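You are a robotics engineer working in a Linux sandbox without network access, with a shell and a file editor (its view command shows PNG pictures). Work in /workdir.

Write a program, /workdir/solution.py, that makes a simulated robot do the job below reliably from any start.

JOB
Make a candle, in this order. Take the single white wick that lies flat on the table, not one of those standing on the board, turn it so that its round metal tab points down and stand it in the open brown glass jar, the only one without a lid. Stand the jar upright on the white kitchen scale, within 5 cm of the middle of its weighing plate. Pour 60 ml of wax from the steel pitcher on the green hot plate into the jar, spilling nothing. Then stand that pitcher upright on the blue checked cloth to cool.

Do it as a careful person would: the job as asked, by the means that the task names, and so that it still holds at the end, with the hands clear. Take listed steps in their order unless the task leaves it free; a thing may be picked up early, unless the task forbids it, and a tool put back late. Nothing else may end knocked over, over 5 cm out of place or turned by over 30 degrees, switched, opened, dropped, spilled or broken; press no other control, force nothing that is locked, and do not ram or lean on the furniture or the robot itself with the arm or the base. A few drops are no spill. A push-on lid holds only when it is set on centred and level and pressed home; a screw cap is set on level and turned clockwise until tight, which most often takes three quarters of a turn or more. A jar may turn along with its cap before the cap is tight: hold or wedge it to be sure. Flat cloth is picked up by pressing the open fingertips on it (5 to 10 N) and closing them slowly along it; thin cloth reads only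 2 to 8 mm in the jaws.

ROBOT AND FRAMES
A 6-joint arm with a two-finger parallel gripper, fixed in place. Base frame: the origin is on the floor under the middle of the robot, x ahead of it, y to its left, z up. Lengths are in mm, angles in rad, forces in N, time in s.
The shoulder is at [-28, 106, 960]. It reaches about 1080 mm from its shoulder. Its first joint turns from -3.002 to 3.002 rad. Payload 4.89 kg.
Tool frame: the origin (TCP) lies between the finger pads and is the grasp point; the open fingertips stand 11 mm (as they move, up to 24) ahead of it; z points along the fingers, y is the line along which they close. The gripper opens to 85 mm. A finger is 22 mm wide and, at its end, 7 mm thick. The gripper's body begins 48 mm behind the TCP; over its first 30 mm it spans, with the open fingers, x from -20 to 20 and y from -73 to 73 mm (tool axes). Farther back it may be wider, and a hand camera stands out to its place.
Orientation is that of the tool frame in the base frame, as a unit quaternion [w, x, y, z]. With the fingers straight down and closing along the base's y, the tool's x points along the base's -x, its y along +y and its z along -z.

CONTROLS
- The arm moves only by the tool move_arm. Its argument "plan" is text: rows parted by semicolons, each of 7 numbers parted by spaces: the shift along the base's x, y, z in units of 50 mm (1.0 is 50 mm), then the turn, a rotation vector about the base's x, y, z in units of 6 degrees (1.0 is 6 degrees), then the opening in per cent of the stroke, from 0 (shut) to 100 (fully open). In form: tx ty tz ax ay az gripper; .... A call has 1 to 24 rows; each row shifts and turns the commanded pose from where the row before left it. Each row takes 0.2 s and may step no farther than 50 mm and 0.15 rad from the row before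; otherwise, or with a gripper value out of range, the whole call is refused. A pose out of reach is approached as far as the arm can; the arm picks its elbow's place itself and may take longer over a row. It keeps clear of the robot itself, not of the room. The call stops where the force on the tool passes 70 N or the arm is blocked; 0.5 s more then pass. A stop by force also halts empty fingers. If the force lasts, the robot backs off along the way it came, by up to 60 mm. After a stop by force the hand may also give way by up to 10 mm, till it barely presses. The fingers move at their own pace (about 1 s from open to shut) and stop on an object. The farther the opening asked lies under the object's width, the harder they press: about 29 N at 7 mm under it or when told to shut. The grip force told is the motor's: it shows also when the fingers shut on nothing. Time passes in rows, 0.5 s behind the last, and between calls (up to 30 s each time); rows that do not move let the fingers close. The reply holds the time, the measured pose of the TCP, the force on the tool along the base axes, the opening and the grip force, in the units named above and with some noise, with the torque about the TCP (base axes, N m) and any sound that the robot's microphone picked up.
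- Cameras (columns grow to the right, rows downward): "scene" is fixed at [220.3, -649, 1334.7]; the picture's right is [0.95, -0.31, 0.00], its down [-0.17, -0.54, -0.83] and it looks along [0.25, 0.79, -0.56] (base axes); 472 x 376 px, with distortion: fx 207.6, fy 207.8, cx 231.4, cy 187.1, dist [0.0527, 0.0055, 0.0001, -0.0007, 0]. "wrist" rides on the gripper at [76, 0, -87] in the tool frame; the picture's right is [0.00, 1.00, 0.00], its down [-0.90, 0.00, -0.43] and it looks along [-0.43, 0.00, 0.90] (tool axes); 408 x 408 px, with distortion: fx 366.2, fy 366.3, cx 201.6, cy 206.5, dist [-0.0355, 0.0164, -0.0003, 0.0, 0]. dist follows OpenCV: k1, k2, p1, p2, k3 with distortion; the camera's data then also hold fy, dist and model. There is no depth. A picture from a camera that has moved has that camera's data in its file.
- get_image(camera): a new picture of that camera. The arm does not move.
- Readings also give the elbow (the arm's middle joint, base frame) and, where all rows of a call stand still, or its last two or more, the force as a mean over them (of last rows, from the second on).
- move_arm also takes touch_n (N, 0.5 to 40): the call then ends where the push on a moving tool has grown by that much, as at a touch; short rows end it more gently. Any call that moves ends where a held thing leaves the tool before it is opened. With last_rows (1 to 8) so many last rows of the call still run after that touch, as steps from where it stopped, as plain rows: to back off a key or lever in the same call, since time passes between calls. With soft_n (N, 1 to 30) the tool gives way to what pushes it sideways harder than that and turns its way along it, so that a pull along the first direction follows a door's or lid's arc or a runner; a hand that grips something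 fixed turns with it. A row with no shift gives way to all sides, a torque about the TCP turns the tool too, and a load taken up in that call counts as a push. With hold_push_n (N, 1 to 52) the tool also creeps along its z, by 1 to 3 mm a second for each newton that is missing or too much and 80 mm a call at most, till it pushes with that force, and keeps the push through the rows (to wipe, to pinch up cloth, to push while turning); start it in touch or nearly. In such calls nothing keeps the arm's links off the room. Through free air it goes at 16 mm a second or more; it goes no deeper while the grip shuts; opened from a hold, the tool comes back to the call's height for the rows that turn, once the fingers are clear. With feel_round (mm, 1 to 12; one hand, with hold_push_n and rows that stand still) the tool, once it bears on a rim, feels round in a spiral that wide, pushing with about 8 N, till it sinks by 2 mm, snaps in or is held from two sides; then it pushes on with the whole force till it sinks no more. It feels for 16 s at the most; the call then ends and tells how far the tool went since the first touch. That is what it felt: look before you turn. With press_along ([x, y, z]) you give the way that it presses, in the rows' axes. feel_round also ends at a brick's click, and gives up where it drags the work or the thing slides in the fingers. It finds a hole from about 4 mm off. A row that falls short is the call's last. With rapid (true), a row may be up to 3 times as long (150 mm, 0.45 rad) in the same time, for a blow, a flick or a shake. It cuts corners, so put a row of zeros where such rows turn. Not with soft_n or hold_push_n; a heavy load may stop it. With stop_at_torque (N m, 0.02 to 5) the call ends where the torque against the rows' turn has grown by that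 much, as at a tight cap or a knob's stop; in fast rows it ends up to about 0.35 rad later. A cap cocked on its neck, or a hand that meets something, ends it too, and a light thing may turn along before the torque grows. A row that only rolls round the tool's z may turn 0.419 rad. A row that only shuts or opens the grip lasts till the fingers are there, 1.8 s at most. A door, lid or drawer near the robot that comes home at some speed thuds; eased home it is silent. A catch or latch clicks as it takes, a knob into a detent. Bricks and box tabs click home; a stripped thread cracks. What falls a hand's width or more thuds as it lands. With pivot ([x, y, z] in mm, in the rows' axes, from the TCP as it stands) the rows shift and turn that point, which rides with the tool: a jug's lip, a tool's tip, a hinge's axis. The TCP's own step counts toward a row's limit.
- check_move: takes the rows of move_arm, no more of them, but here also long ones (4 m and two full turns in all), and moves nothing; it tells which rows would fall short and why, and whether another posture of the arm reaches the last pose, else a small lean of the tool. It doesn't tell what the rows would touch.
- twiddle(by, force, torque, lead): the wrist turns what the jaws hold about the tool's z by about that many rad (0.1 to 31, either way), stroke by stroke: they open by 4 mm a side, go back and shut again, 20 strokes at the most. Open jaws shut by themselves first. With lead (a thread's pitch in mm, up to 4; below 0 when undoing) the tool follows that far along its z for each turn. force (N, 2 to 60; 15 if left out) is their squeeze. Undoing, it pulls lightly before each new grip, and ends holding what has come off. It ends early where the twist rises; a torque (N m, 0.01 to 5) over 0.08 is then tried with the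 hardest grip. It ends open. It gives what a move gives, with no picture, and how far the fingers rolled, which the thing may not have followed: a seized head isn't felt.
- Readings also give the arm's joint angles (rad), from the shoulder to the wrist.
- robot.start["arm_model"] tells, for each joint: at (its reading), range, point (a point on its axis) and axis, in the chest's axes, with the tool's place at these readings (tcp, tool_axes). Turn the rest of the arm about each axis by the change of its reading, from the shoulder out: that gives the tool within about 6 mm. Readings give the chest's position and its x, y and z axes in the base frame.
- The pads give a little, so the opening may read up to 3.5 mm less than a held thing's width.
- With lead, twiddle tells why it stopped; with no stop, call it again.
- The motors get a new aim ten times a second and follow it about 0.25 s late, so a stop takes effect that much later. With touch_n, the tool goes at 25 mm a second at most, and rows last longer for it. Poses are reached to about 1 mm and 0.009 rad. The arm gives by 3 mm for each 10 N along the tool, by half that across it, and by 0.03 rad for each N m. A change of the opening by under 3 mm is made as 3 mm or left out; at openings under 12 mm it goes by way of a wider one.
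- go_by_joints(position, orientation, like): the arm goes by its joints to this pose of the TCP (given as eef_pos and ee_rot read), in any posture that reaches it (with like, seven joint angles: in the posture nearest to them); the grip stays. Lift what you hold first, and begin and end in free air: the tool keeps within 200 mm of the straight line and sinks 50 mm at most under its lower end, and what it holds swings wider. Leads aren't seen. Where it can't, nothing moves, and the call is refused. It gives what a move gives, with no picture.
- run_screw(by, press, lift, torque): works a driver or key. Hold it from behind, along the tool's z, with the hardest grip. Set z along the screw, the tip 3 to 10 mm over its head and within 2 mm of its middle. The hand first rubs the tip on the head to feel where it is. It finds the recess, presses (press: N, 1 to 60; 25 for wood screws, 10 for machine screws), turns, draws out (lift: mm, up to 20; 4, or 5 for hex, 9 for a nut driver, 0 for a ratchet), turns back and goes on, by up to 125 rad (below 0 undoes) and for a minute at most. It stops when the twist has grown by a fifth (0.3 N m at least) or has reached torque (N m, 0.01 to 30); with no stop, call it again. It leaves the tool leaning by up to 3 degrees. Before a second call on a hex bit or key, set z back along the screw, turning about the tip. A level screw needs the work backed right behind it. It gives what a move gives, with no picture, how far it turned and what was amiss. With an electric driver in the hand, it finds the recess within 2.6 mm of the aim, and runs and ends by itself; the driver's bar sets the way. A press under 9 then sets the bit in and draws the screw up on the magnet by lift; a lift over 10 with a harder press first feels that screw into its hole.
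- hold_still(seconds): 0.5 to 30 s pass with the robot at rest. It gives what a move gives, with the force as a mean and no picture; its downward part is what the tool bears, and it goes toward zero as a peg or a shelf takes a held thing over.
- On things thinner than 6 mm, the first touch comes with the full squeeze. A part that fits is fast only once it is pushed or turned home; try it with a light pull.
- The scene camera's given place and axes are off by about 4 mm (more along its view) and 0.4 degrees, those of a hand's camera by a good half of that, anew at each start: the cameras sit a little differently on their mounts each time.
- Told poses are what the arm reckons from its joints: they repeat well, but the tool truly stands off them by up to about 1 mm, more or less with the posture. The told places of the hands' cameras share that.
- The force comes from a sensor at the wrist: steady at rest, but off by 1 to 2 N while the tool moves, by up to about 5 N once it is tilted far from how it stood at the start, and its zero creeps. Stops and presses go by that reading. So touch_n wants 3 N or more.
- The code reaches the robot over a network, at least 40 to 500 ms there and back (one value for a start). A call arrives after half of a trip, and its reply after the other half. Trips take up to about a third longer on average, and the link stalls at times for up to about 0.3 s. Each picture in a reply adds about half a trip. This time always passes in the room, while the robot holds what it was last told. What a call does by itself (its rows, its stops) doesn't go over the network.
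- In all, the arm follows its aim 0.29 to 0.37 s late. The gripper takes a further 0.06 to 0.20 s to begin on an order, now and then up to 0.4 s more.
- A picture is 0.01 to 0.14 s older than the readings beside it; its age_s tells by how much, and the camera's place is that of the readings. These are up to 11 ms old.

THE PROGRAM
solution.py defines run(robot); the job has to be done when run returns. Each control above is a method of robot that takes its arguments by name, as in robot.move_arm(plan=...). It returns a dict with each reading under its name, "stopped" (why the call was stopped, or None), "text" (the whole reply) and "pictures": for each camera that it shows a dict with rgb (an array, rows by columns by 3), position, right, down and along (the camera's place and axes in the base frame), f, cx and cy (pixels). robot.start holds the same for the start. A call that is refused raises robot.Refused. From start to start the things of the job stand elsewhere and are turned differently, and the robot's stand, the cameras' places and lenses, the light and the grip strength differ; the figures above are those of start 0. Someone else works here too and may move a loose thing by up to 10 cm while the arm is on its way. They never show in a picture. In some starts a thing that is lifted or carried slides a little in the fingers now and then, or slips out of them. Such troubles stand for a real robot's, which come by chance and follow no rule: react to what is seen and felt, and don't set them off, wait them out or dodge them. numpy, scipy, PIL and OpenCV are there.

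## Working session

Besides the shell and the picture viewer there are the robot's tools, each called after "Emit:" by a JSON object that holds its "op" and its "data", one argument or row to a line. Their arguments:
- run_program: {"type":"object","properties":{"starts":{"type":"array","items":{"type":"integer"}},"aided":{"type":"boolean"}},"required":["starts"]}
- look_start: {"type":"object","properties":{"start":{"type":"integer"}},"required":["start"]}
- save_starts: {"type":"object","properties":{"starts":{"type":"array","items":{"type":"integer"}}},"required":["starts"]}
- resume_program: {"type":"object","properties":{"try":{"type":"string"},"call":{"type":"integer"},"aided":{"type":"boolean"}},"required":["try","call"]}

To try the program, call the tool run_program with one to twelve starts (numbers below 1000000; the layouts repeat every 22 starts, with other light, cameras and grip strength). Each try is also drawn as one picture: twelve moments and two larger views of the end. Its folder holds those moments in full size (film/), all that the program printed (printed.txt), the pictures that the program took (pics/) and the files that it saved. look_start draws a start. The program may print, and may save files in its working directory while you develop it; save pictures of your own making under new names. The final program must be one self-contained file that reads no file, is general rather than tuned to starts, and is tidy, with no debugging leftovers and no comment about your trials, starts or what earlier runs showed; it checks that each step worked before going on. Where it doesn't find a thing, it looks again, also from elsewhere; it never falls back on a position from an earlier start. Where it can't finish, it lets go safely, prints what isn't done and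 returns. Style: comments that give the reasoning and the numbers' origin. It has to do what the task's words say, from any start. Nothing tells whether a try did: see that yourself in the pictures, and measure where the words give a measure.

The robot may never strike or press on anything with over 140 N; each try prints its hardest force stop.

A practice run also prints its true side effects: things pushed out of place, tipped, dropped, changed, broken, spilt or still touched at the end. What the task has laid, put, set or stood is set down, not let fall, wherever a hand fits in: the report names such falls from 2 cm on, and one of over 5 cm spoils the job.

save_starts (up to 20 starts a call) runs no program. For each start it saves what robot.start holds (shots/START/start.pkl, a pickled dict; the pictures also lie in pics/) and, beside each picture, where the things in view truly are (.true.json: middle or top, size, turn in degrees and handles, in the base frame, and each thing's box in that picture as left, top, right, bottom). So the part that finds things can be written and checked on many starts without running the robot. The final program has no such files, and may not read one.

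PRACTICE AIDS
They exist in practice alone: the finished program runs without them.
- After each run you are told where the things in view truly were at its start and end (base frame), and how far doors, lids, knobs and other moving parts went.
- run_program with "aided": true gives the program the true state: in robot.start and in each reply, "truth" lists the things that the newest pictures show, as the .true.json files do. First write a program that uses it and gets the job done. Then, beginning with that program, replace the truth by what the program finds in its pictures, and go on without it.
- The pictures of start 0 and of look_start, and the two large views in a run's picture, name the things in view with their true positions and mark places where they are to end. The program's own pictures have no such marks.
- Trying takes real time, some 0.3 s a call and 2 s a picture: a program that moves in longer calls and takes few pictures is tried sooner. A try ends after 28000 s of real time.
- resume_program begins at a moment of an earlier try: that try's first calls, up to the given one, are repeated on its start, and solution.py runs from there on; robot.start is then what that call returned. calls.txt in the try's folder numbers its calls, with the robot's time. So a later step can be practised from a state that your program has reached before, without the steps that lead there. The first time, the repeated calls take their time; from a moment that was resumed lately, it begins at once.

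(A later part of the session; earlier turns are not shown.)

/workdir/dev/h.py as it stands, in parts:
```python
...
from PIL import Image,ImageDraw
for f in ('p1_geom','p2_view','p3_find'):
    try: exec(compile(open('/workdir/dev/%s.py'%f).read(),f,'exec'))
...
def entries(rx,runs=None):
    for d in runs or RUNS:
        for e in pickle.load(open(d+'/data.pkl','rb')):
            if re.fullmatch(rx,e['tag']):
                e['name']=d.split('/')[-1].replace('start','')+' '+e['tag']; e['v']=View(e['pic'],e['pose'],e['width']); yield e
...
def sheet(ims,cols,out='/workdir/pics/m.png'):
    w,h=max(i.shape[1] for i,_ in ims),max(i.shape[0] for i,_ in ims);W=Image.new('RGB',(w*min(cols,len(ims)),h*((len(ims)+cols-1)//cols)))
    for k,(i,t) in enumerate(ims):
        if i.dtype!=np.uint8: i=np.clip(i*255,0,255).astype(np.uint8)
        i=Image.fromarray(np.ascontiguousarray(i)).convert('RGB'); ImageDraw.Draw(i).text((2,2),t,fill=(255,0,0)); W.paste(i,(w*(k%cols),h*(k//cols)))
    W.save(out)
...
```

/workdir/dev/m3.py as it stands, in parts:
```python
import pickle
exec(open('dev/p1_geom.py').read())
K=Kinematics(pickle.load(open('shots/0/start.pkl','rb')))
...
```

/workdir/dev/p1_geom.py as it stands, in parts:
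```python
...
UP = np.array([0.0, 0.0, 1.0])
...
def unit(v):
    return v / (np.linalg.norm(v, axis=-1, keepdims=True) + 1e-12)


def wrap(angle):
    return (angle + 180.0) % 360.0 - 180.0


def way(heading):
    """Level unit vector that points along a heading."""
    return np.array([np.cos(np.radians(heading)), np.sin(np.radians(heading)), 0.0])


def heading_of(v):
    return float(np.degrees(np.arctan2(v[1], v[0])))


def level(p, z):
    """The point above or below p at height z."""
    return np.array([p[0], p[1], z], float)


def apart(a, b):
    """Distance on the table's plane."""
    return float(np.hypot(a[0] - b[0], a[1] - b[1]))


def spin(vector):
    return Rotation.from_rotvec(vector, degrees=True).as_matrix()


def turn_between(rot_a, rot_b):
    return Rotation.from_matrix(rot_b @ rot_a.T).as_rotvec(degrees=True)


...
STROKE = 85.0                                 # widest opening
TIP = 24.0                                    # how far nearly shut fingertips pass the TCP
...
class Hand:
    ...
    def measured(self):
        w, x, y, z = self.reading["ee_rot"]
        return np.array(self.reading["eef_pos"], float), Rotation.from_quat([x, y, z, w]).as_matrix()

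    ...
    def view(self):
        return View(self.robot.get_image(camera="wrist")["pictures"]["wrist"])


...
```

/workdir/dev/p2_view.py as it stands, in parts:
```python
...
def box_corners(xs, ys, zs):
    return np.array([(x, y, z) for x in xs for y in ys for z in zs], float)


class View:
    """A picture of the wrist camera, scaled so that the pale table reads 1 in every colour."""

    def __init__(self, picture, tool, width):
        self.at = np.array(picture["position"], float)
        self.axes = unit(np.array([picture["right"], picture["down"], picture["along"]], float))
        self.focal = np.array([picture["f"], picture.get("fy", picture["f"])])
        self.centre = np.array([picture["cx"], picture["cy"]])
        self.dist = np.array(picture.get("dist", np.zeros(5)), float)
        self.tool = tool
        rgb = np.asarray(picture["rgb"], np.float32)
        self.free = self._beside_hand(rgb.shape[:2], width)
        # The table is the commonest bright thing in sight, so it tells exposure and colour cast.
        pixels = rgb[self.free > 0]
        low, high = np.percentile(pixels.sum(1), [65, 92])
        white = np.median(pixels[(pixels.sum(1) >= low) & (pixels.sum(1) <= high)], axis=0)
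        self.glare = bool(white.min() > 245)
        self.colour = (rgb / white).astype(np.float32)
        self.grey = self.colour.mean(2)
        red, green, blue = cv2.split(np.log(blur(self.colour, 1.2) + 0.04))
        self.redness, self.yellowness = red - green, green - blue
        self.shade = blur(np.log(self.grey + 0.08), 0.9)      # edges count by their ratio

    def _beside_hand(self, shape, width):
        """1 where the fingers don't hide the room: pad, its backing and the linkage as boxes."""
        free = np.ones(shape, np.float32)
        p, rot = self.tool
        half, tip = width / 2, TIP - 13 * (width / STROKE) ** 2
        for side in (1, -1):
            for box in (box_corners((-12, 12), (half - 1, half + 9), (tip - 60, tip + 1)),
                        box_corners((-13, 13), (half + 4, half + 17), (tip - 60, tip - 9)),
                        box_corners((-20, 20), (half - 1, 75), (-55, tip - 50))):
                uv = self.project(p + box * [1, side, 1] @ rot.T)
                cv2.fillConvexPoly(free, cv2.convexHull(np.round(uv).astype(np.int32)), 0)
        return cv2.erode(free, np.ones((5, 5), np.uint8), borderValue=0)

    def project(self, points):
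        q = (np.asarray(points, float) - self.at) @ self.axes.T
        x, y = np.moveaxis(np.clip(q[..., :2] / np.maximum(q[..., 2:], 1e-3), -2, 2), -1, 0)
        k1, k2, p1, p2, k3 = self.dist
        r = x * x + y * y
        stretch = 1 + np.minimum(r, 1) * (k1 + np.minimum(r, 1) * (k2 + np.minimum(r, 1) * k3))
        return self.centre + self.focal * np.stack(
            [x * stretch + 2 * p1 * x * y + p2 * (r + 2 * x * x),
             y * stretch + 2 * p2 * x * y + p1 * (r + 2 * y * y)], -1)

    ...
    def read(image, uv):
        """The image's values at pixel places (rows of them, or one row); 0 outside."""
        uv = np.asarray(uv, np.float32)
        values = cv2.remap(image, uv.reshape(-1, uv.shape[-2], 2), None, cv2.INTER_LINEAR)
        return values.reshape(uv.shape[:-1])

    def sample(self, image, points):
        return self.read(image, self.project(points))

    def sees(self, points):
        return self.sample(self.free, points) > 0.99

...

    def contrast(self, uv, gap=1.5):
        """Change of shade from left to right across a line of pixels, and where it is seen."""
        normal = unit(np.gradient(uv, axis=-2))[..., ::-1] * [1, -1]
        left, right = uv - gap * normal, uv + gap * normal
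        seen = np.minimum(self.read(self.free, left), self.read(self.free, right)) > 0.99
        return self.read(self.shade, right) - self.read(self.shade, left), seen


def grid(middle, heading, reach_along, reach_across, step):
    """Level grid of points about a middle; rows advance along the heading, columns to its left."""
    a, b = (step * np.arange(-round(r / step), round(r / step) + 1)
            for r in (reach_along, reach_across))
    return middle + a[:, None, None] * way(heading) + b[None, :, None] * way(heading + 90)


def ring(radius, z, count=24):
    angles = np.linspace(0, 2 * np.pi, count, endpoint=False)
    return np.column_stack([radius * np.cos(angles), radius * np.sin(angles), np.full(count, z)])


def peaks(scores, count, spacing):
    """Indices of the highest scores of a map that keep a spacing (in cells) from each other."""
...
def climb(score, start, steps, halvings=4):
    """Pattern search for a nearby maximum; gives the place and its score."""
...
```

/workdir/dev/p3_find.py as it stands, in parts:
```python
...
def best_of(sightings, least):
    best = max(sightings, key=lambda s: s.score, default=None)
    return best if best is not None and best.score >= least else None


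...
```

View /workdir/pics/m.png

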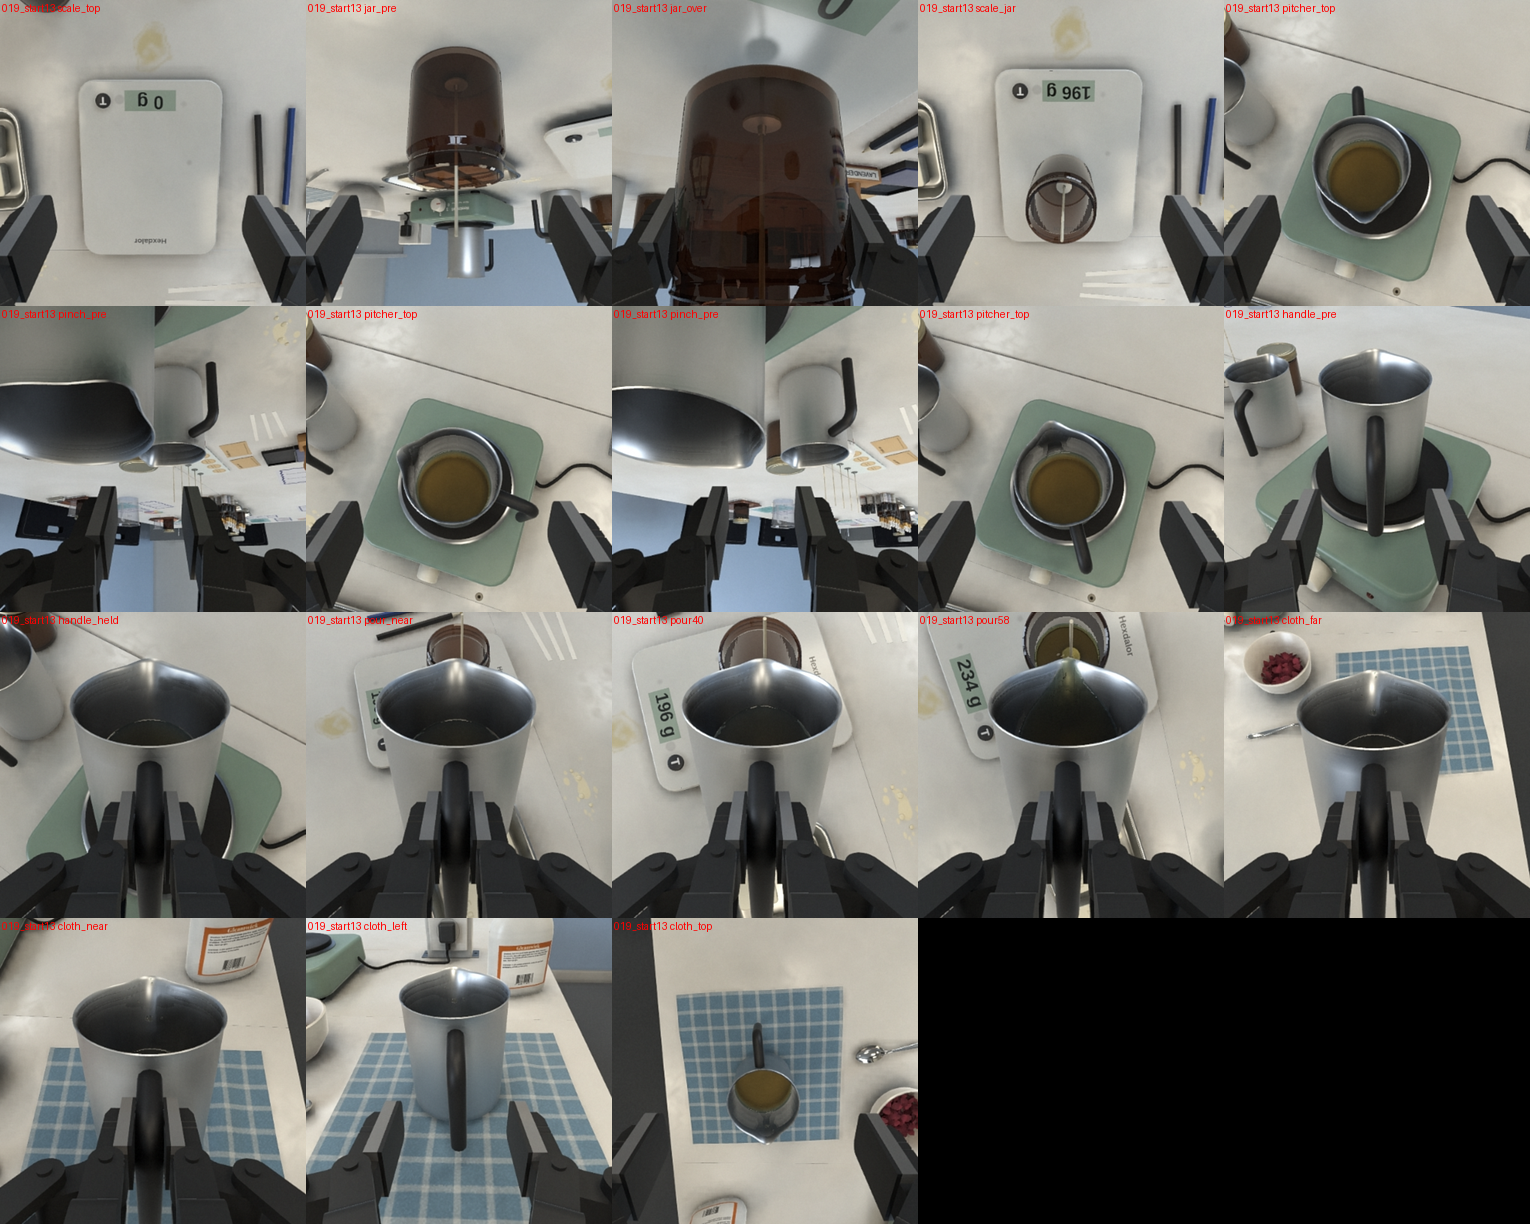

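```bash
cd /workdir; cat > dev/t5.py <<'E'
exec(open('/workdir/dev/h.py').read())
def ppose(e):
    t=e['truth']['pouring pitcher']; r=spin([0,0,t['yaw']])@spin([0,t.get('tilt',0),0]); return np.array(t['centre'])-r@[-23.5,0,57.5],r
# average rectified rim plane
acc=[];acc2=[];ims=[]
for e in entries('pitcher_top'):
    b,r=ppose(e); v=e['v']
    g=grid(np.array([0,0,115.]),0,100,70,0.33)
    f=np.stack([v.sample(v.colour[...,k].copy(),b+g@r.T) for k in range(3)],-1); acc.append(f)
    if len(acc)%5==0: ims.append((f*0.8,e['name']))
print(len(acc))
ims=[(np.mean(acc,0)*0.8,'mean')]+ims[:3]
for e in entries('handle_held'):
    b,r=ppose(e); v=e['v']
    f=np.stack([v.sample(v.colour[...,k].copy(),b+g@r.T) for k in range(3)],-1); acc2.append(f); 
ims+=[(a*0.8,'held') for a in acc2[:4]]
sheet(ims,4)
E
python dev/t5.py
```

```text
26
```

View /workdir/pics/m.png

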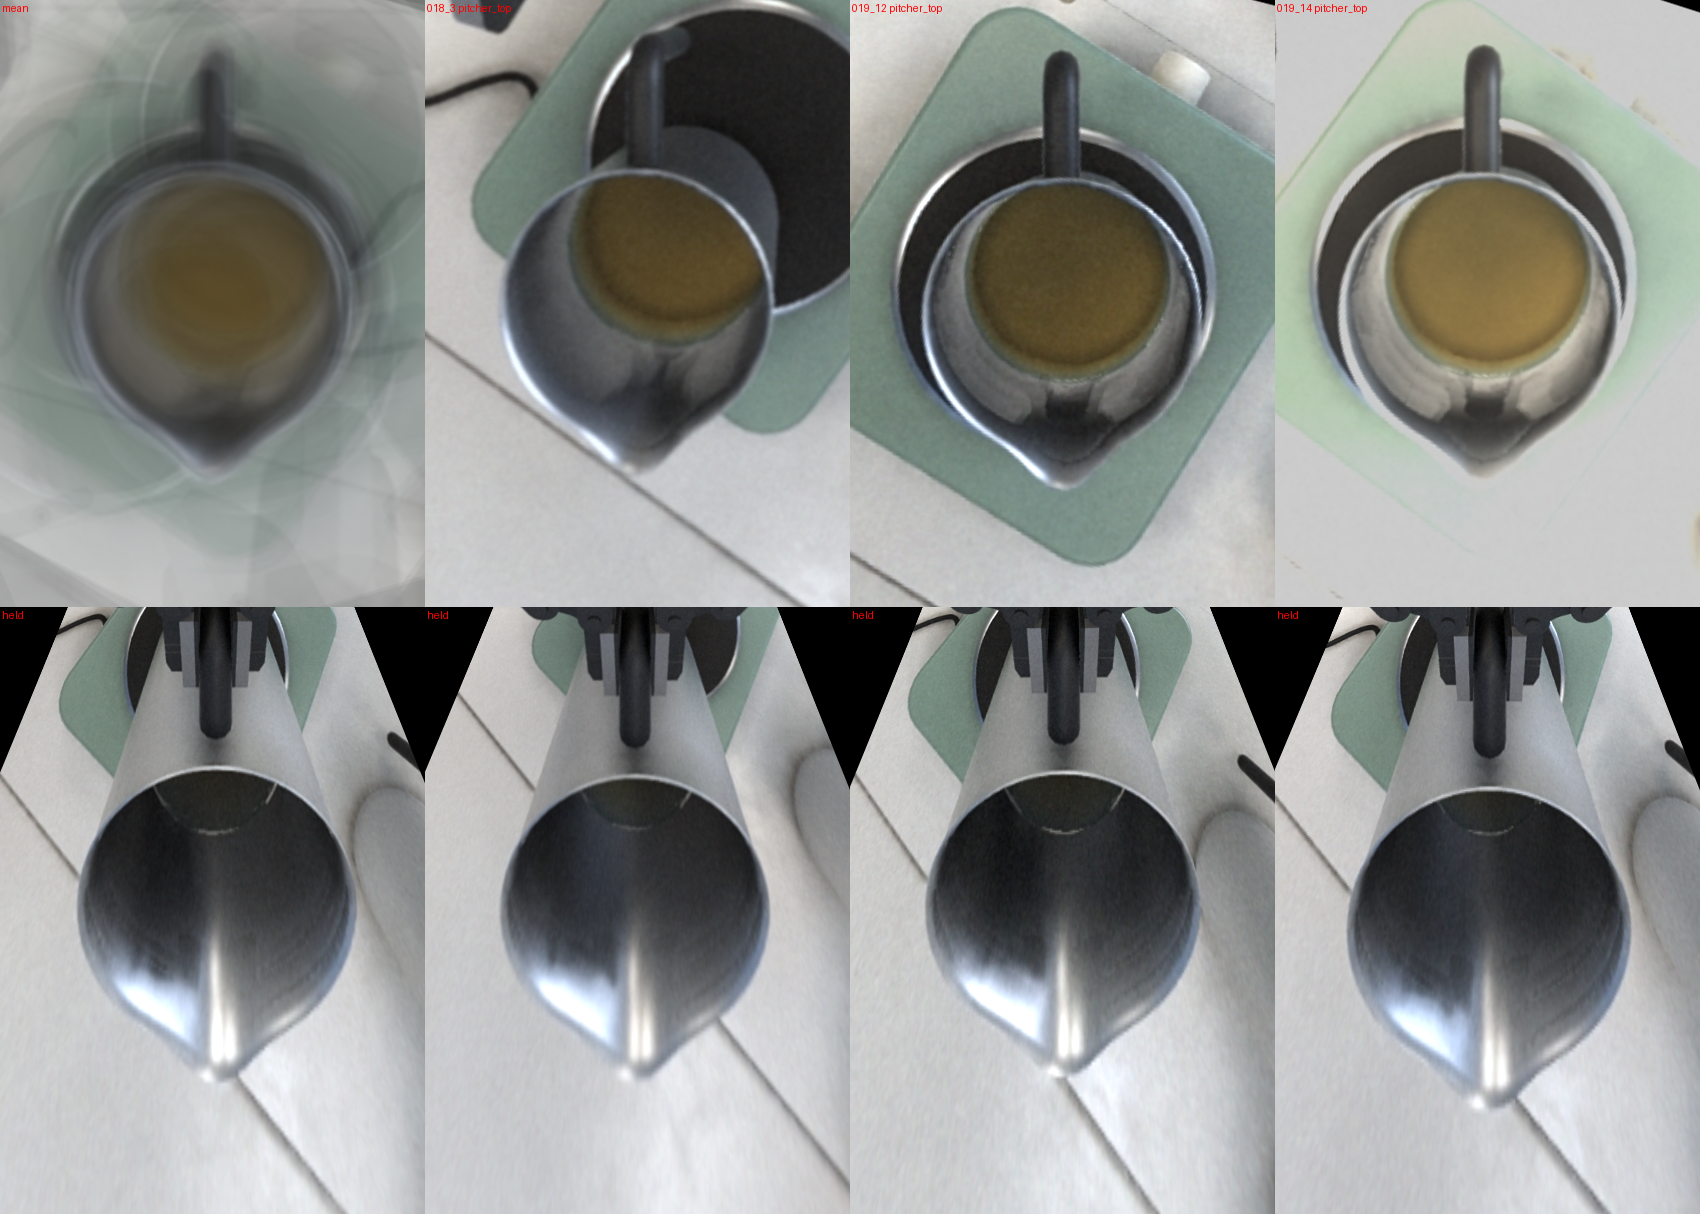

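```bash
cd /workdir; python - <<'E'
s=open('dev/p2_view.py').read()
s=s.replace('''        self.free = self._beside_hand(rgb.shape[:2], width)
''','''        self.free = np.ones(rgb.shape[:2], np.float32)        # 1 where the room is in sight
        self._hide_fingers(width)
''')
a=s.index("    def _beside_hand"); b=s.index("    def project")
s=s[:a]+'''    def _hide_fingers(self, width):
        """Each finger is taken as three boxes: the pad, its backing and the linkage."""
        p, rot = self.tool
        half, tip = width / 2, TIP - 13 * (width / STROKE) ** 2
        for side in (1, -1):
            for box in (box_corners((-12, 12), (half - 1, half + 9), (tip - 60, tip + 1)),
                        box_corners((-13, 13), (half + 4, half + 17), (tip - 60, tip - 9)),
                        box_corners((-20, 20), (half - 1, 75), (-55, tip - 50))):
                self.hide(p + box * [1, side, 1] @ rot.T)
        self.free = cv2.erode(self.free, np.ones((5, 5), np.uint8), borderValue=0)

    def hide(self, points):
        """Leave out what lies behind a convex body."""
        outline = cv2.convexHull(np.round(self.project(points)).astype(np.int32))
        cv2.fillConvexPoly(self.free, outline, 0)

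'''+s[b:]
s=s.replace('''    def contrast(self, uv, gap=1.5):
        """Change of shade from left to right across a line of pixels, and where it is seen."""
        normal = unit(np.gradient(uv, axis=-2))[..., ::-1] * [1, -1]
        left, right = uv - gap * normal, uv + gap * normal
''','''    def scale(self, points):
        """Pixels for each mm at these places."""
        return self.focal[0] / np.linalg.norm(points - self.at, axis=-1, keepdims=True)

    def contrast(self, uv, gap=1.5, offset=0.0):
        """Change of shade across a line of pixels (or beside it), and where it is seen."""
        normal = unit(np.gradient(uv, axis=-2))[..., ::-1] * [1, -1]
        left, right = uv + (offset - gap) * normal, uv + (offset + gap) * normal
''')
open('dev/p2_view.py','w').write(s)
s=open('dev/p1_geom.py').read()
s=s.replace('''        return View(self.robot.get_image(camera="wrist")["pictures"]["wrist"])''','''        picture = self.robot.get_image(camera="wrist")["pictures"]["wrist"]
        return View(picture, self.measured(), self.width)''')
open('dev/p1_geom.py','w').write(s)
E
cat > dev/p4_pitcher.py <<'E'


def rim_line(radius):
    """The pitcher's rim, drawn out by 12 mm at the spout; it runs clockwise seen from above."""
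    angles = np.r_[180:45:-7.5, 45:-45:-4.5, -45:-180:-7.5]
    radii = radius + 12.0 * np.exp(-(angles / 16.5) ** 2)
    return np.array([r * way(a) + UP * PITCHER_HEIGHT for r, a in zip(radii, angles)])


RIM_INSIDE, RIM_OUTSIDE = rim_line(PITCHER_RADIUS - 1.2), rim_line(PITCHER_RADIUS + 1.0)
HANDLE_RADIUS = 5.7
HANDLE = np.array([(x, 0, 101) for x in range(-52, -73, -4)] + [(-77, 0, 100), (-82, 0, 97)]
                  + [(-86, 0, 91)] + [(-87, 0, z) for z in range(80, 30, -12)], float)


def rim_score(view, base, rot, gap):
    """The rolled rim gleams: it is paler than the inside, and differs from what lies behind."""
    inner, seen = view.contrast(view.project(base + RIM_INSIDE @ rot.T), gap)
    outer, _ = view.contrast(view.project(base + RIM_OUTSIDE @ rot.T), gap)
    edges = 0.7 * np.tanh(inner / 0.3) + 0.3 * np.tanh(np.abs(outer) / 0.3)
    return edges[seen].sum() / max(seen.sum(), 0.8 * len(seen))


def handle_score(view, base, rot, gap):
    """The handle is a black rod, with an edge on either side."""
    line = base + HANDLE @ rot.T
    uv, radius = view.project(line), HANDLE_RADIUS * view.scale(line)
    (left, seen), (right, _) = (view.contrast(uv, gap, side * radius) for side in (-1, 1))
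    black = np.clip((0.65 - view.read(view.grey, uv)) / 0.2, 0, 1)
    edges = np.tanh(np.abs(left) / 0.3) + np.tanh(np.abs(right) / 0.3)
    return (black * (1 + edges) / 3)[seen].sum() / max(seen.sum(), 0.6 * len(seen))


def find_pitcher(view, near, floor, reach=110):
    """The middle of the upright pitcher's base, and the heading of its spout."""
    def score(x, gap):
        base, rot = level(x, floor), spin([0, 0, x[2]])
        return 0.7 * rim_score(view, base, rot, gap) + 0.3 * handle_score(view, base, rot, gap)

    bases = grid(level(near, floor), 0, reach, reach, 2.0)
    circle = ring(PITCHER_RADIUS - 1.2, PITCHER_HEIGHT, 36)[::-1]
    change, seen = view.contrast(view.project(bases.reshape(-1, 1, 3) + circle), 2.0)
    round_edges = (np.tanh(change / 0.3) * seen).mean(1).reshape(bases.shape[:2])
    found = []
    for index in peaks(round_edges, 5, 3):
        x = max(([*bases[index][:2], heading] for heading in range(-180, 180, 4)),
                key=lambda x: score(x, 2.0))
        x, value = climb(lambda x: score(x, 1.5), x, [1, 1, 2], 3)
        found.append(Sighting(level(x, floor), wrap(x[2]), value))
    return best_of(found, 0.0)


def tipped(heading, tilt):
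    """Orientation of the pitcher with its spout to a heading, tipped towards the spout."""
    return spin([0, 0, heading]) @ spin([0, tilt, 0])


def find_held_pitcher(view, base, rot):
    """The held pitcher's pose and the fit's score, given the pose that it had before.

    Flat jaws on the handle leave it free to sag about their closing line, to slide in the
    plane between them, and to swivel a little about the handle.
    """
    p, tool = view.tool

    def pose(x):
        turn = spin(tool[:, 1] * x[0]) @ spin(rot[:, 2] * x[1])
        return p + turn @ (base - p) + rot @ x[2:], turn @ rot

    def score(x, gap):
        return rim_score(view, *pose(np.array(x, float)), gap)

    sag = max(np.arange(-40, 41, 1.5), key=lambda sag: score([sag, 0, 0, 0, 0], 5))
    fits = []
    for x in ([0, 0, 0, 0, 0], [sag, 0, 0, 0, 0]):
        for gap, step in ((6, 2), (3, 1), (1.5, 0.5)):
            x, value = climb(lambda x: score(x, gap), x, [step] * 5, 2)
        fits.append((value, list(x)))
    value, x = max(fits)
    return (*pose(np.array(x)), value)
E
sed -i "s/for f in ('p1_geom','p2_view','p3_find'):/for f in ('p1_geom','p2_view','p3_find','p4_pitcher','p5_scale'):/" dev/h.py
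cat >> dev/h.py <<'E'
def ppose(e):
    t=e['truth']['pouring pitcher']; r=spin([0,0,t['yaw']])@spin([0,t.get('tilt',0),0]); return np.array(t['centre'])-r@[-23.5,0,57.5],r
E
cat > dev/t6.py <<'E'
exec(open('/workdir/dev/h.py').read())
import collections
R=collections.defaultdict(list); t0=time.time();n=0
for e in entries(sys.argv[1]):
    v=e['v']; b,r=ppose(e); n+=1
    s=find_pitcher(v,b+[25,-20,0],round(b[2]))
    yaw=heading_of(r[:,0]); d=(s.at-b)@r
    if apart(s.at,b)>6 or abs(wrap(s.heading-yaw))>6: print('OFF',e['name'],d.round(1),round(wrap(s.heading-yaw)),round(s.score,2), v.sees(b+RIM_INSIDE@r.T).mean().round(2))
    else: R[e['tag']].append((*d[:2],wrap(s.heading-yaw),s.score))
for k,a in R.items(): a=np.array(a); print(k,len(a),'mean',a.mean(0).round(2),'sd',a.std(0).round(2),'max',abs(a).max(0).round(1),'minscore %.2f'%a[:,3].min())
print((time.time()-t0)/n)
E
python dev/t6.py 'pitcher_top|handle_pre|cloth_top|cloth_left|survey1|pinch_pre'
```

```text
OFF 018_1 pinch_pre [5.1 6.7 0.5] 0 0.46 0.66
OFF 018_5 pitcher_top [-2.5  0.2  0.5] 8 0.76 1.0
OFF 019_12 pinch_pre [-3.   2.5  0.5] -170 0.42 0.77
OFF 019_12 cloth_left [ 7.   0.  -0.5] 0 0.67 1.0
OFF 019_13 pinch_pre [7.  4.7 0.5] 56 0.36 0.75
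OFF 019_13 pinch_pre [0.  2.5 0.5] -178 0.46 0.75
OFF 019_14 pinch_pre [-2.8  3.   0.5] -176 0.22 0.75
OFF 019_2 pinch_pre [0.  2.8 0.5] 8 0.43 0.75
OFF 019_9 pinch_pre [2.4 1.6 0.5] 172 0.38 0.75
OFF 013_5 pitcher_top [-2.2  0.4  0.5] 8 0.76 1.0
survey1 16 mean [1.38 2.28 0.25 0.82] sd [2.36 1.4  0.81 0.09] max [4.4 4.9 2.  0.9] minscore 0.56
pitcher_top 24 mean [ 0.51 -0.45  0.4   0.77] sd [2.09 2.04 0.54 0.04] max [3.7 3.9 1.5 0.8] minscore 0.67
pinch_pre 8 mean [-0.15  1.72  0.06  0.48] sd [2.55 2.19 0.77 0.05] max [4.5 4.9 1.5 0.6] minscore 0.42
handle_pre 10 mean [ 0.34 -0.47 -0.35  0.64] sd [2.29 1.71 0.78 0.07] max [4.4 2.9 2.  0.7] minscore 0.44
cloth_left 7 mean [0.72 0.04 0.07 0.71] sd [1.45 1.9  0.49 0.03] max [3.2 3.  1.  0.7] minscore 0.64
cloth_top 8 mean [-1.6  -0.02  0.31  0.82] sd [1.05 1.68 0.24 0.02] max [3.4 2.6 0.5 0.8] minscore 0.80
0.5090109612568315
```

```bash
cd /workdir; cat > dev/t7.py <<'E'
exec(open('/workdir/dev/h.py').read())
import collections
R=collections.defaultdict(list); t0=time.time();n=0
rng=np.random.default_rng(0)
for e in entries(sys.argv[1]):
    v=e['v']; b,r=ppose(e); n+=1; p,T=e['pose']
    sag=rng.choice([0,0,0,-8,15,-20]); S=spin(T[:,1]*sag)
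    b0=p+S@(b-p)+rng.normal(0,2,3); r0=S@r
    b1,r1,sc=find_held_pitcher(v,b0,r0)
    dl=(b1+r1@LIP-b-r@LIP)@r; dt=(b1+r1@TOE-b-r@TOE)@r; da=turn_between(r,r1)@r
    if np.linalg.norm(dl)>7 or abs(da).max()>4: print('OFF',e['name'],sag,dl.round(1),da.round(1),round(sc,2))
    else: R[e['name'].split()[0]].append((*dl,*dt,*da[1:],sc))
for k,a in R.items(): a=np.array(a); print(k,len(a),'mean',a.mean(0).round(1),'sd',a.std(0).round(1),'minscore %.2f'%a[:,-1].min())
print((time.time()-t0)/n)
E
python dev/t7.py 'handle_grip|handle_held|pour_near|pour36|pour58|poured|cloth_far|cloth_near|cloth_touch'
```

```text
OFF 018_1 handle_grip -20 [ -3.5   4.1 -12. ] [0.1 7.5 2.2] 0.57
OFF 018_1 handle_held -8 [-3.7  2.6 -7.8] [0.  5.2 1. ] 0.58
OFF 018_1 pour58 15 [-2.1  6.2 -7.9] [0.1 5.  3.5] 0.62
OFF 018_1 poured 15 [-5.   4.7 -9.1] [0.2 6.7 3.8] 0.52
OFF 018_3 handle_grip 15 [  3.8   2.2 -15.4] [0.2 7.2 3.7] 0.57
OFF 018_3 handle_held 0 [  2.7  -5.1 -10.7] [-0.2  5.2 -4.3] 0.58
OFF 018_3 pour_near 0 [  0.4   2.7 -10.9] [0.2 5.2 3.2] 0.54
OFF 018_3 pour58 -8 [  3.8   2.8 -12.5] [0.1 5.2 2.4] 0.62
OFF 018_3 cloth_near -20 [ 3.   4.9 -4.2] [0.1 1.5 5. ] 0.66
OFF 018_3 cloth_touch 0 [ 0.7  5.9 -4. ] [0.1 2.  5.5] 0.64
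OFF 018_5 handle_grip -8 [ -2.3   0.8 -13.5] [0.  7.7 0.8] 0.57
OFF 018_5 handle_held -8 [ -0.    4.4 -12.1] [0.2 6.5 3.7] 0.57
OFF 018_5 pour_near -8 [-1.   3.9 -1.7] [0.  1.5 4. ] 0.67
OFF 018_5 pour58 0 [-0.9 -2.3 -6.8] [-0.   4.2 -0.9] 0.62
OFF 019_12 handle_grip -20 [  1.7   1.5 -10.6] [0.1 7.5 1. ] 0.56
OFF 019_12 handle_held 0 [ 1.8  0.2 -6.7] [ 0.   5.2 -0.3] 0.58
OFF 019_12 pour58 -20 [ 1.2  5.2 -7.2] [0.1 5.  2.3] 0.56
OFF 019_13 handle_grip 0 [  1.2   3.7 -14.1] [0.1 7.5 1.7] 0.56
OFF 019_13 handle_held 0 [  1.8   8.5 -10. ] [0.2 5.  6. ] 0.58
OFF 019_13 pour58 0 [ 2.3  4.8 -8.5] [0.1 4.5 3.3] 0.63
OFF 019_14 handle_grip -20 [  1.2  -1.3 -11.5] [0.  8.  0.5] 0.48
OFF 019_14 handle_held 0 [ 0.1  2.  -8.1] [0.2 6.5 3.5] 0.51
OFF 019_14 pour_near -20 [ -0.7  -2.5 -15.8] [-0.  10.5 -0.7] 0.42
OFF 019_14 pour36 -8 [-0.9  3.4 -9.7] [0.2 7.  4.4] 0.47
OFF 019_14 pour58 0 [ -0.3  -0.7 -16.7] [ 0.  10.7  0.4] 0.45
OFF 019_14 poured -8 [ 2.2 -0.8 -9.6] [-0.   6.2 -0.1] 0.45
OFF 019_14 cloth_far -20 [ 1.7  1.2 -5.3] [0.1 5.  1.5] 0.5
OFF 019_14 cloth_near 0 [-0.   3.5 -9. ] [0.2 6.7 3.9] 0.48
OFF 019_14 cloth_touch 15 [-0.6  2.  -5.9] [0.1 5.5 3. ] 0.47
OFF 019_2 handle_grip 15 [  3.4   8.7 -11.4] [0.3 5.5 6.7] 0.56
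OFF 019_2 handle_held -8 [  3.7  10.4 -11.9] [0.4 5.5 8. ] 0.6
OFF 019_2 pour_near 15 [-3.7 -0.4 25.4] [  0.5 -14.2  -3.5] 0.39
OFF 019_2 pour58 -20 [ 1.7  3.1 -8.8] [0.1 4.5 2. ] 0.61
OFF 019_2 poured -8 [ 0.4  7.4 -2.6] [0.1 1.5 6. ] 0.63
OFF 019_7 handle_grip 0 [-3.1 -6.1 -8.9] [-0.1  7.2 -2. ] 0.56
OFF 019_7 handle_held 0 [-3.5 -7.4 -8.4] [-0.2  6.  -3.8] 0.56
OFF 019_7 pour58 -8 [-3.9 -7.8 -4.5] [-0.1  4.  -4. ] 0.6
OFF 019_7 cloth_near -8 [-6.  -2.4 -7. ] [0.1 7.2 0.9] 0.54
OFF 019_9 handle_grip 0 [-2.6  8.9 -0.9] [0.2 2.  8.8] 0.6
OFF 019_9 pour_near 15 [ 2.5 -0.7 -8.5] [0.  6.  0.5] 0.44
OFF 019_9 poured 0 [ 6.1  7.7 -3.3] [0.  1.5 4. ] 0.48
OFF 019_9 cloth_near 0 [-2.3 11.6 -3.2] [0.1 2.  6.7] 0.49
OFF 019_9 cloth_touch 0 [-0.4  7.4 -3.3] [0.  2.  2.4] 0.5
OFF 013_5 handle_grip 0 [ -1.9   0.8 -12.6] [0.1 7.2 1. ] 0.57
OFF 013_5 pour_near -20 [-4.4  6.2 -1.6] [0.1 1.5 6. ] 0.55
OFF 013_5 poured 0 [  0.8  -3.9 -10.1] [-0.2  6.  -3.2] 0.52
OFF 013_5 cloth_near 15 [  0.2   8.5 -17. ] [0.7 9.2 9. ] 0.51
OFF 013_5 cloth_touch 0 [ -2.3   2.6 -10.9] [0.1 6.2 2.7] 0.58
018_1 5 mean [-3.   1.6  0.5 -3.4  1.4  0.5  0.2  0.9  0.6] sd [0.7 2.3 1.  0.3 2.1 0.9 0.4 1.2 0. ] minscore 0.60
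018_3 3 mean [ 2.3  1.9 -4.7 -0.5  1.4 -4.4  1.4  2.3  0.6] sd [0.5 0.8 0.9 1.  0.6 0.8 0.3 1.  0. ] minscore 0.63
018_5 5 mean [-2.9  0.1 -0.2 -4.2 -0.2 -0.1  0.6  1.5  0.6] sd [1.2 2.  0.3 2.1 1.7 0.3 0.6 1.4 0. ] minscore 0.61
019_12 6 mean [ 1.4  3.2  0.6 -0.4  3.   0.8  0.9  1.1  0.6] sd [0.7 1.  0.6 1.2 0.9 0.5 0.6 0.8 0. ] minscore 0.62
019_13 6 mean [ 0.8  3.2 -1.5 -0.2  2.8 -1.4  0.5  2.5  0.6] sd [1.1 1.5 0.5 1.6 1.4 0.5 0.4 1.2 0. ] minscore 0.60
019_2 4 mean [ 1.2  3.5 -2.2 -0.8  3.1 -2.   1.   1.8  0.7] sd [1.7 0.8 0.3 3.2 0.7 0.4 0.8 1.  0. ] minscore 0.65
019_7 5 mean [-3.5 -3.   2.4 -4.5 -3.1  2.5  0.5  0.5  0.6] sd [0.5 0.7 0.9 0.8 0.6 0.8 0.4 1.  0. ] minscore 0.63
019_9 3 mean [-1.4  0.9 -0.5 -4.1  1.1 -0.2  1.3 -0.8  0.5] sd [0.9 1.4 1.6 2.9 1.  1.4 1.  2.5 0. ] minscore 0.44
013_5 2 mean [-4.1  1.8 -0.  -4.8  1.3  0.   0.4  2.7  0.6] sd [1.4 1.5 0.4 3.2 1.3 0.2 0.9 1.2 0. ] minscore 0.58
0.5032688064136724
```

```bash
cd /workdir; cat > dev/t8.py <<'E'
exec(open('/workdir/dev/h.py').read())
ims=[]
for e in entries('handle_grip|pour58|cloth_near',['/workdir/runs/019_start13','/workdir/runs/019_start14']):
    v=e['v']; b,r=ppose(e)
    im=cv2.resize(e['pic']['rgb'],None,fx=2,fy=2,interpolation=cv2.INTER_CUBIC)
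    for u in v.project(b+rim_line(44.5)@r.T): cv2.circle(im,tuple(np.round(u*2+.5).astype(int)),1,(255,0,0),-1)
    ims.append((im[60:520,130:700],e['name']))
sheet(ims,3)
E
python dev/t8.py
```

```text
(no output)
```

View /workdir/pics/m.png

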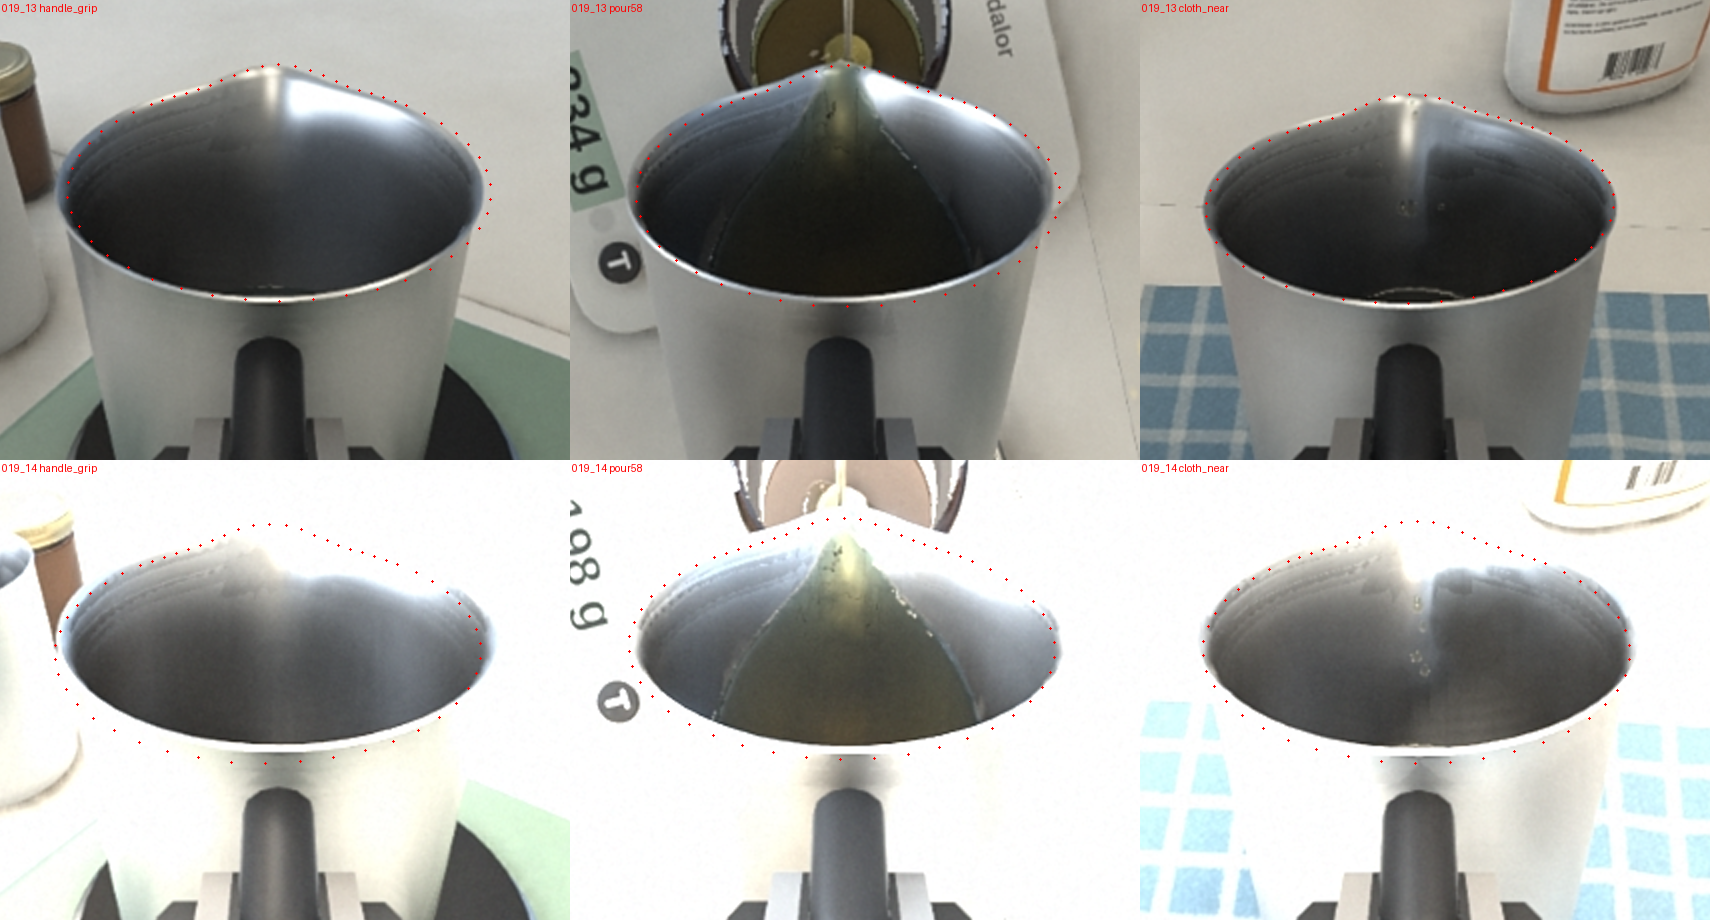

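```bash
cd /workdir; python - <<'E'
s=open('dev/p2_view.py').read()
s=s.replace('''        normal = unit(np.gradient(uv, axis=-2))[..., ::-1] * [1, -1]
        left, right = uv + (offset - gap) * normal, uv + (offset + gap) * normal
''','''        left, right = (uv + (offset + side * gap) * normals(uv) for side in (-1, 1))
''')
s=s.replace('''class View:''','''def normals(uv):
    """Unit vectors across a line of pixels; they point out of a loop that runs clockwise."""
    return unit(np.gradient(uv, axis=-2))[..., ::-1] * [1, -1]


class View:''')
open('dev/p2_view.py','w').write(s)
s=open('dev/p4_pitcher.py').read()
a=s.index("    p, tool = view.tool")
s=s[:a]+'''    p, tool = view.tool

    def pose(x):
        turn = spin(tool[:, 1] * x[0]) @ spin(rot[:, 2] * x[1])
        return p + turn @ (base - p) + rot @ x[2:], turn @ rot

    def outline(x):
        """Where dark turns to pale: on the rim's inner side near us, on its outer side afar."""
        at, turned = pose(np.array(x, float))
        rim = at + RIM @ turned.T
        far = np.tanh(4 * (unit(rim - view.at) * unit(RIM * [1, 1, 0] @ turned.T)).sum(1))
        uv = view.project(rim)
        return uv + normals(uv) * far[:, None] * RIM_ROLL * view.scale(rim)

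    def score(x, gap):
        change, seen = view.contrast(outline(x), gap)
        return (np.tanh(change / 0.3) * seen).mean()

    def settle(x):
        for reach in (16, 8, 4, 3):
            uv, offsets = outline(x), np.arange(-reach, reach + 0.1, 0.5)
            change, seen = view.contrast(uv, 1.5, offsets[:, None, None])
            across, weight = normals(uv), np.clip((change * seen).max(0) / 0.4, 0, 1)
            edge = uv + offsets[(change * seen).argmax(0), None] * across
            # Usual sizes of sag, swivel and slide keep the fit from wandering where edges are weak.
            x = least_squares(lambda x: np.r_[weight * ((outline(x) - edge) * across).sum(1),
                                              x / [10, 1, 2, 1, 2]], x, loss="soft_l1").x
        return x

    sag = max(np.arange(-40.0, 41, 1.5), key=lambda sag: score([sag, 0, 0, 0, 0], 5))
    x = max((settle(np.array([first, 0, 0, 0, 0.0])) for first in (0, sag)),
            key=lambda x: score(x, 1.5))
    return (*pose(x), score(x, 1.5))
'''
s=s.replace('''RIM_INSIDE, RIM_OUTSIDE =''','''RIM, RIM_ROLL = rim_line(PITCHER_RADIUS) - UP*0.5, 1.0
RIM_INSIDE, RIM_OUTSIDE =''')
open('dev/p4_pitcher.py','w').write(s)
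E
python dev/t7.py 'handle_grip|handle_held|pour_near|pour36|pour58|poured|cloth_far|cloth_near|cloth_touch'
```

```text
OFF 018_1 handle_held -8 [-1.2  1.8 -9.6] [0.  4.8 0.4] 0.66
OFF 018_1 poured 15 [-1.5  1.7 -7.2] [0.  3.8 0.7] 0.62
OFF 018_3 pour_near 0 [ 3.8  2.4 -6. ] [0.  0.5 2.4] 0.71
OFF 018_3 pour36 15 [ 3.8  1.  -6.7] [0.  1.8 1. ] 0.72
OFF 018_3 pour58 -8 [ 4.   2.8 -7.9] [0.  2.4 1.8] 0.68
OFF 018_3 poured 0 [ 4.5 -0.4 -7.3] [0.  1.6 0.5] 0.72
OFF 018_5 handle_held -8 [  2.2   0.5 -11.5] [0.  4.8 0.3] 0.66
OFF 018_5 pour58 0 [ 1.2 -2.2 -8.7] [-0.   4.3 -1.1] 0.69
OFF 019_12 handle_held 0 [ 4.5 -0.2 -8.4] [ 0.   4.7 -0.7] 0.67
OFF 019_13 pour_near 0 [ 4.   5.  -3.3] [0.  0.6 3.2] 0.71
OFF 019_14 handle_grip -20 [  3.5  -2.2 -12.4] [-0.   7.3 -0.1] 0.58
OFF 019_14 handle_held 0 [ 2.9 -1.8 -9.7] [-0.   6.  -0.3] 0.6
OFF 019_14 pour_near -20 [ 2.9 -1.3 -7.2] [0.  4.1 0.7] 0.52
OFF 019_14 pour36 -8 [ 1.8  0.3 -7.4] [0.  4.4 1. ] 0.54
OFF 019_14 pour58 0 [ 2.2 -2.2 -8. ] [-0.1  4.8 -0.9] 0.52
OFF 019_14 poured -8 [ 2.6 -0.8 -9.3] [-0.   5.6 -0.1] 0.55
OFF 019_2 handle_grip 15 [  4.3   4.5 -12. ] [0.1 5.7 2.9] 0.61
OFF 019_2 handle_held -8 [  5.9   4.6 -13.4] [0.1 5.3 2.4] 0.66
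OFF 019_2 pour_near 15 [-5.1  0.5 24.7] [  0.1 -12.4  -0.4] 0.47
OFF 019_2 pour36 -20 [ 3.7  4.4 -4.2] [0.  1.2 2.4] 0.7
OFF 019_2 pour58 -20 [ 4.7  3.7 -5.8] [0.  1.2 1.9] 0.68
OFF 019_2 poured -8 [ 3.7  2.  -9. ] [0.  3.9 1.1] 0.59
OFF 019_2 cloth_far 0 [ 5.2  2.  -4.4] [-0.   0.1 -0.7] 0.74
OFF 019_7 poured 0 [-16.3  -0.7   4.9] [-0.1  4.7 -2.4] 0.46
OFF 019_7 cloth_far 15 [-0.4 -6.7 -8.1] [-0.1  5.8 -3. ] 0.56
OFF 019_9 cloth_far 15 [-9.   6.2 -0.8] [-0.   2.1  0.2] 0.4
OFF 019_9 cloth_near 0 [-13.4   1.9  -0.7] [0.  1.9 1.2] 0.4
OFF 019_9 cloth_touch 0 [ 0.4  6.8 -3.3] [0.  1.7 2.8] 0.49
018_1 7 mean [-1.9  2.1 -1.5 -3.7  1.9 -1.3  0.9  0.9  0.7] sd [1.5 2.  1.7 1.6 1.9 1.6 0.6 0.9 0.1] minscore 0.51
018_3 5 mean [ 3.5  0.  -3.9  1.8 -0.1 -3.7  0.8  0.4  0.6] sd [0.6 1.7 1.  1.3 1.4 0.9 0.6 1.1 0.1] minscore 0.51
018_5 7 mean [-0.4 -1.  -2.7 -2.4 -1.  -2.4  1.   0.2  0.6] sd [1.2 1.6 1.3 1.4 1.5 1.2 0.5 1.1 0.1] minscore 0.50
019_12 8 mean [ 2.7  2.9 -0.8  0.6  2.7 -0.5  1.1  0.8  0.7] sd [0.6 1.3 1.1 0.8 1.2 1.  0.4 0.7 0.1] minscore 0.52
019_13 8 mean [ 2.   2.3 -3.   0.3  2.  -2.8  0.8  1.2  0.6] sd [1.3 1.3 1.  1.8 1.2 0.9 0.6 0.8 0.1] minscore 0.53
019_14 3 mean [ 2.2 -0.3 -1.7 -1.9 -0.3 -1.3  2.   0.1  0.6] sd [0.5 0.3 0.1 0.3 0.3 0.1 0.4 0.1 0. ] minscore 0.56
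019_2 2 mean [ 2.   3.5 -3.5 -0.9  3.2 -3.2  1.4  1.6  0.8] sd [0.  0.4 0.  0.5 0.4 0.1 0.2 0.1 0. ] minscore 0.75
019_7 7 mean [-2.4 -4.5  1.3 -3.4 -4.3  1.4  0.5 -1.1  0.7] sd [1.2 0.9 1.4 2.6 0.8 1.4 0.9 0.7 0.1] minscore 0.51
019_9 5 mean [ 0.5  1.5 -1.4 -2.3  1.4 -1.1  1.4  0.9  0.5] sd [0.8 0.8 0.7 2.2 0.7 0.6 0.7 1.  0.1] minscore 0.43
013_5 7 mean [-1.7 -0.3 -1.4 -3.  -0.3 -1.3  0.7  0.   0.6] sd [1.3 1.  0.5 1.8 0.8 0.4 0.5 1.1 0.1] minscore 0.44
0.10636845676378272
```

```bash
cd /workdir; python - <<'E'
s=open('dev/p4_pitcher.py').read()
s=s.replace('''RIM, RIM_ROLL = rim_line(PITCHER_RADIUS) - UP*0.5, 1.0
''','''import os
RIM, RIM_ROLL = np.array([way(a)*float(os.environ.get('R',44.5))+UP*float(os.environ.get('Z',114.5)) for a in np.linspace(360-int(os.environ.get('A',65)),int(os.environ.get('A',65)),48)]), 1.0
''')
open('dev/p4_pitcher.py','w').write(s)
s=open('dev/t7.py').read()
s=s.replace("rng.normal(0,2,3)","rng.normal(0,2,3)*[1,1,1]")
s=s.replace("print('OFF',e['name'],sag,dl.round(1),da.round(1),round(sc,2))","off.append((e['name'],sag,dl.round(1),da.round(1),round(sc,2)))").replace("rng=np","off=[]\nrng=np")
s=s.replace("for k,a in R.items(): a=np.array(a); print(k,len(a),'mean',a.mean(0).round(1),'sd',a.std(0).round(1),'minscore %.2f'%a[:,-1].min())","a=np.vstack(list(R.values())); print(len(a),'mean',a.mean(0).round(1),'sd',a.std(0).round(1),'minscore %.2f'%a[:,-1].min(),len(off))\nif len(sys.argv)>2:\n  for o in off: print(*o)")
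open('dev/t7.py','w').write(s)
E
T='handle_grip|handle_held|pour_near|pour36|pour58|poured|cloth_far|cloth_near|cloth_touch'
(for A in 50 65; do echo A $A; A=$A python dev/t7.py $T; done) > /tmp/o1 & (for A in 80 95; do echo A $A; A=$A python dev/t7.py $T; done) > /tmp/o2; wait; cat /tmp/o1 /tmp/o2
```

```text
A 50
62 mean [ 0.4  0.5 -1.8 -1.8  0.4 -1.6  1.1  0.4  0.8] sd [2.4 2.4 2.5 2.9 2.2 2.3 1.  1.1 0.1] minscore 0.50 25
0.09832491545841612
A 65
59 mean [ 0.3  0.4 -2.5 -2.8  0.4 -2.1  1.5  0.4  0.9] sd [2.3 2.2 2.2 2.3 2.1 2.1 0.7 1.  0.1] minscore 0.67 28
0.10498645113802504
A 80
51 mean [ 0.2  0.3 -2.7 -3.3  0.3 -2.3  1.8  0.3  0.9] sd [2.3 2.3 1.8 2.3 2.2 1.7 0.6 1.1 0. ] minscore 0.75 36
0.10416042667695846
A 95
40 mean [ 0.4  0.8 -1.7 -2.1  0.6 -1.4  1.2  0.6  0.9] sd [2.4 2.3 2.6 2.4 2.1 2.3 1.2 1.  0. ] minscore 0.83 47
0.10569450773041823
```

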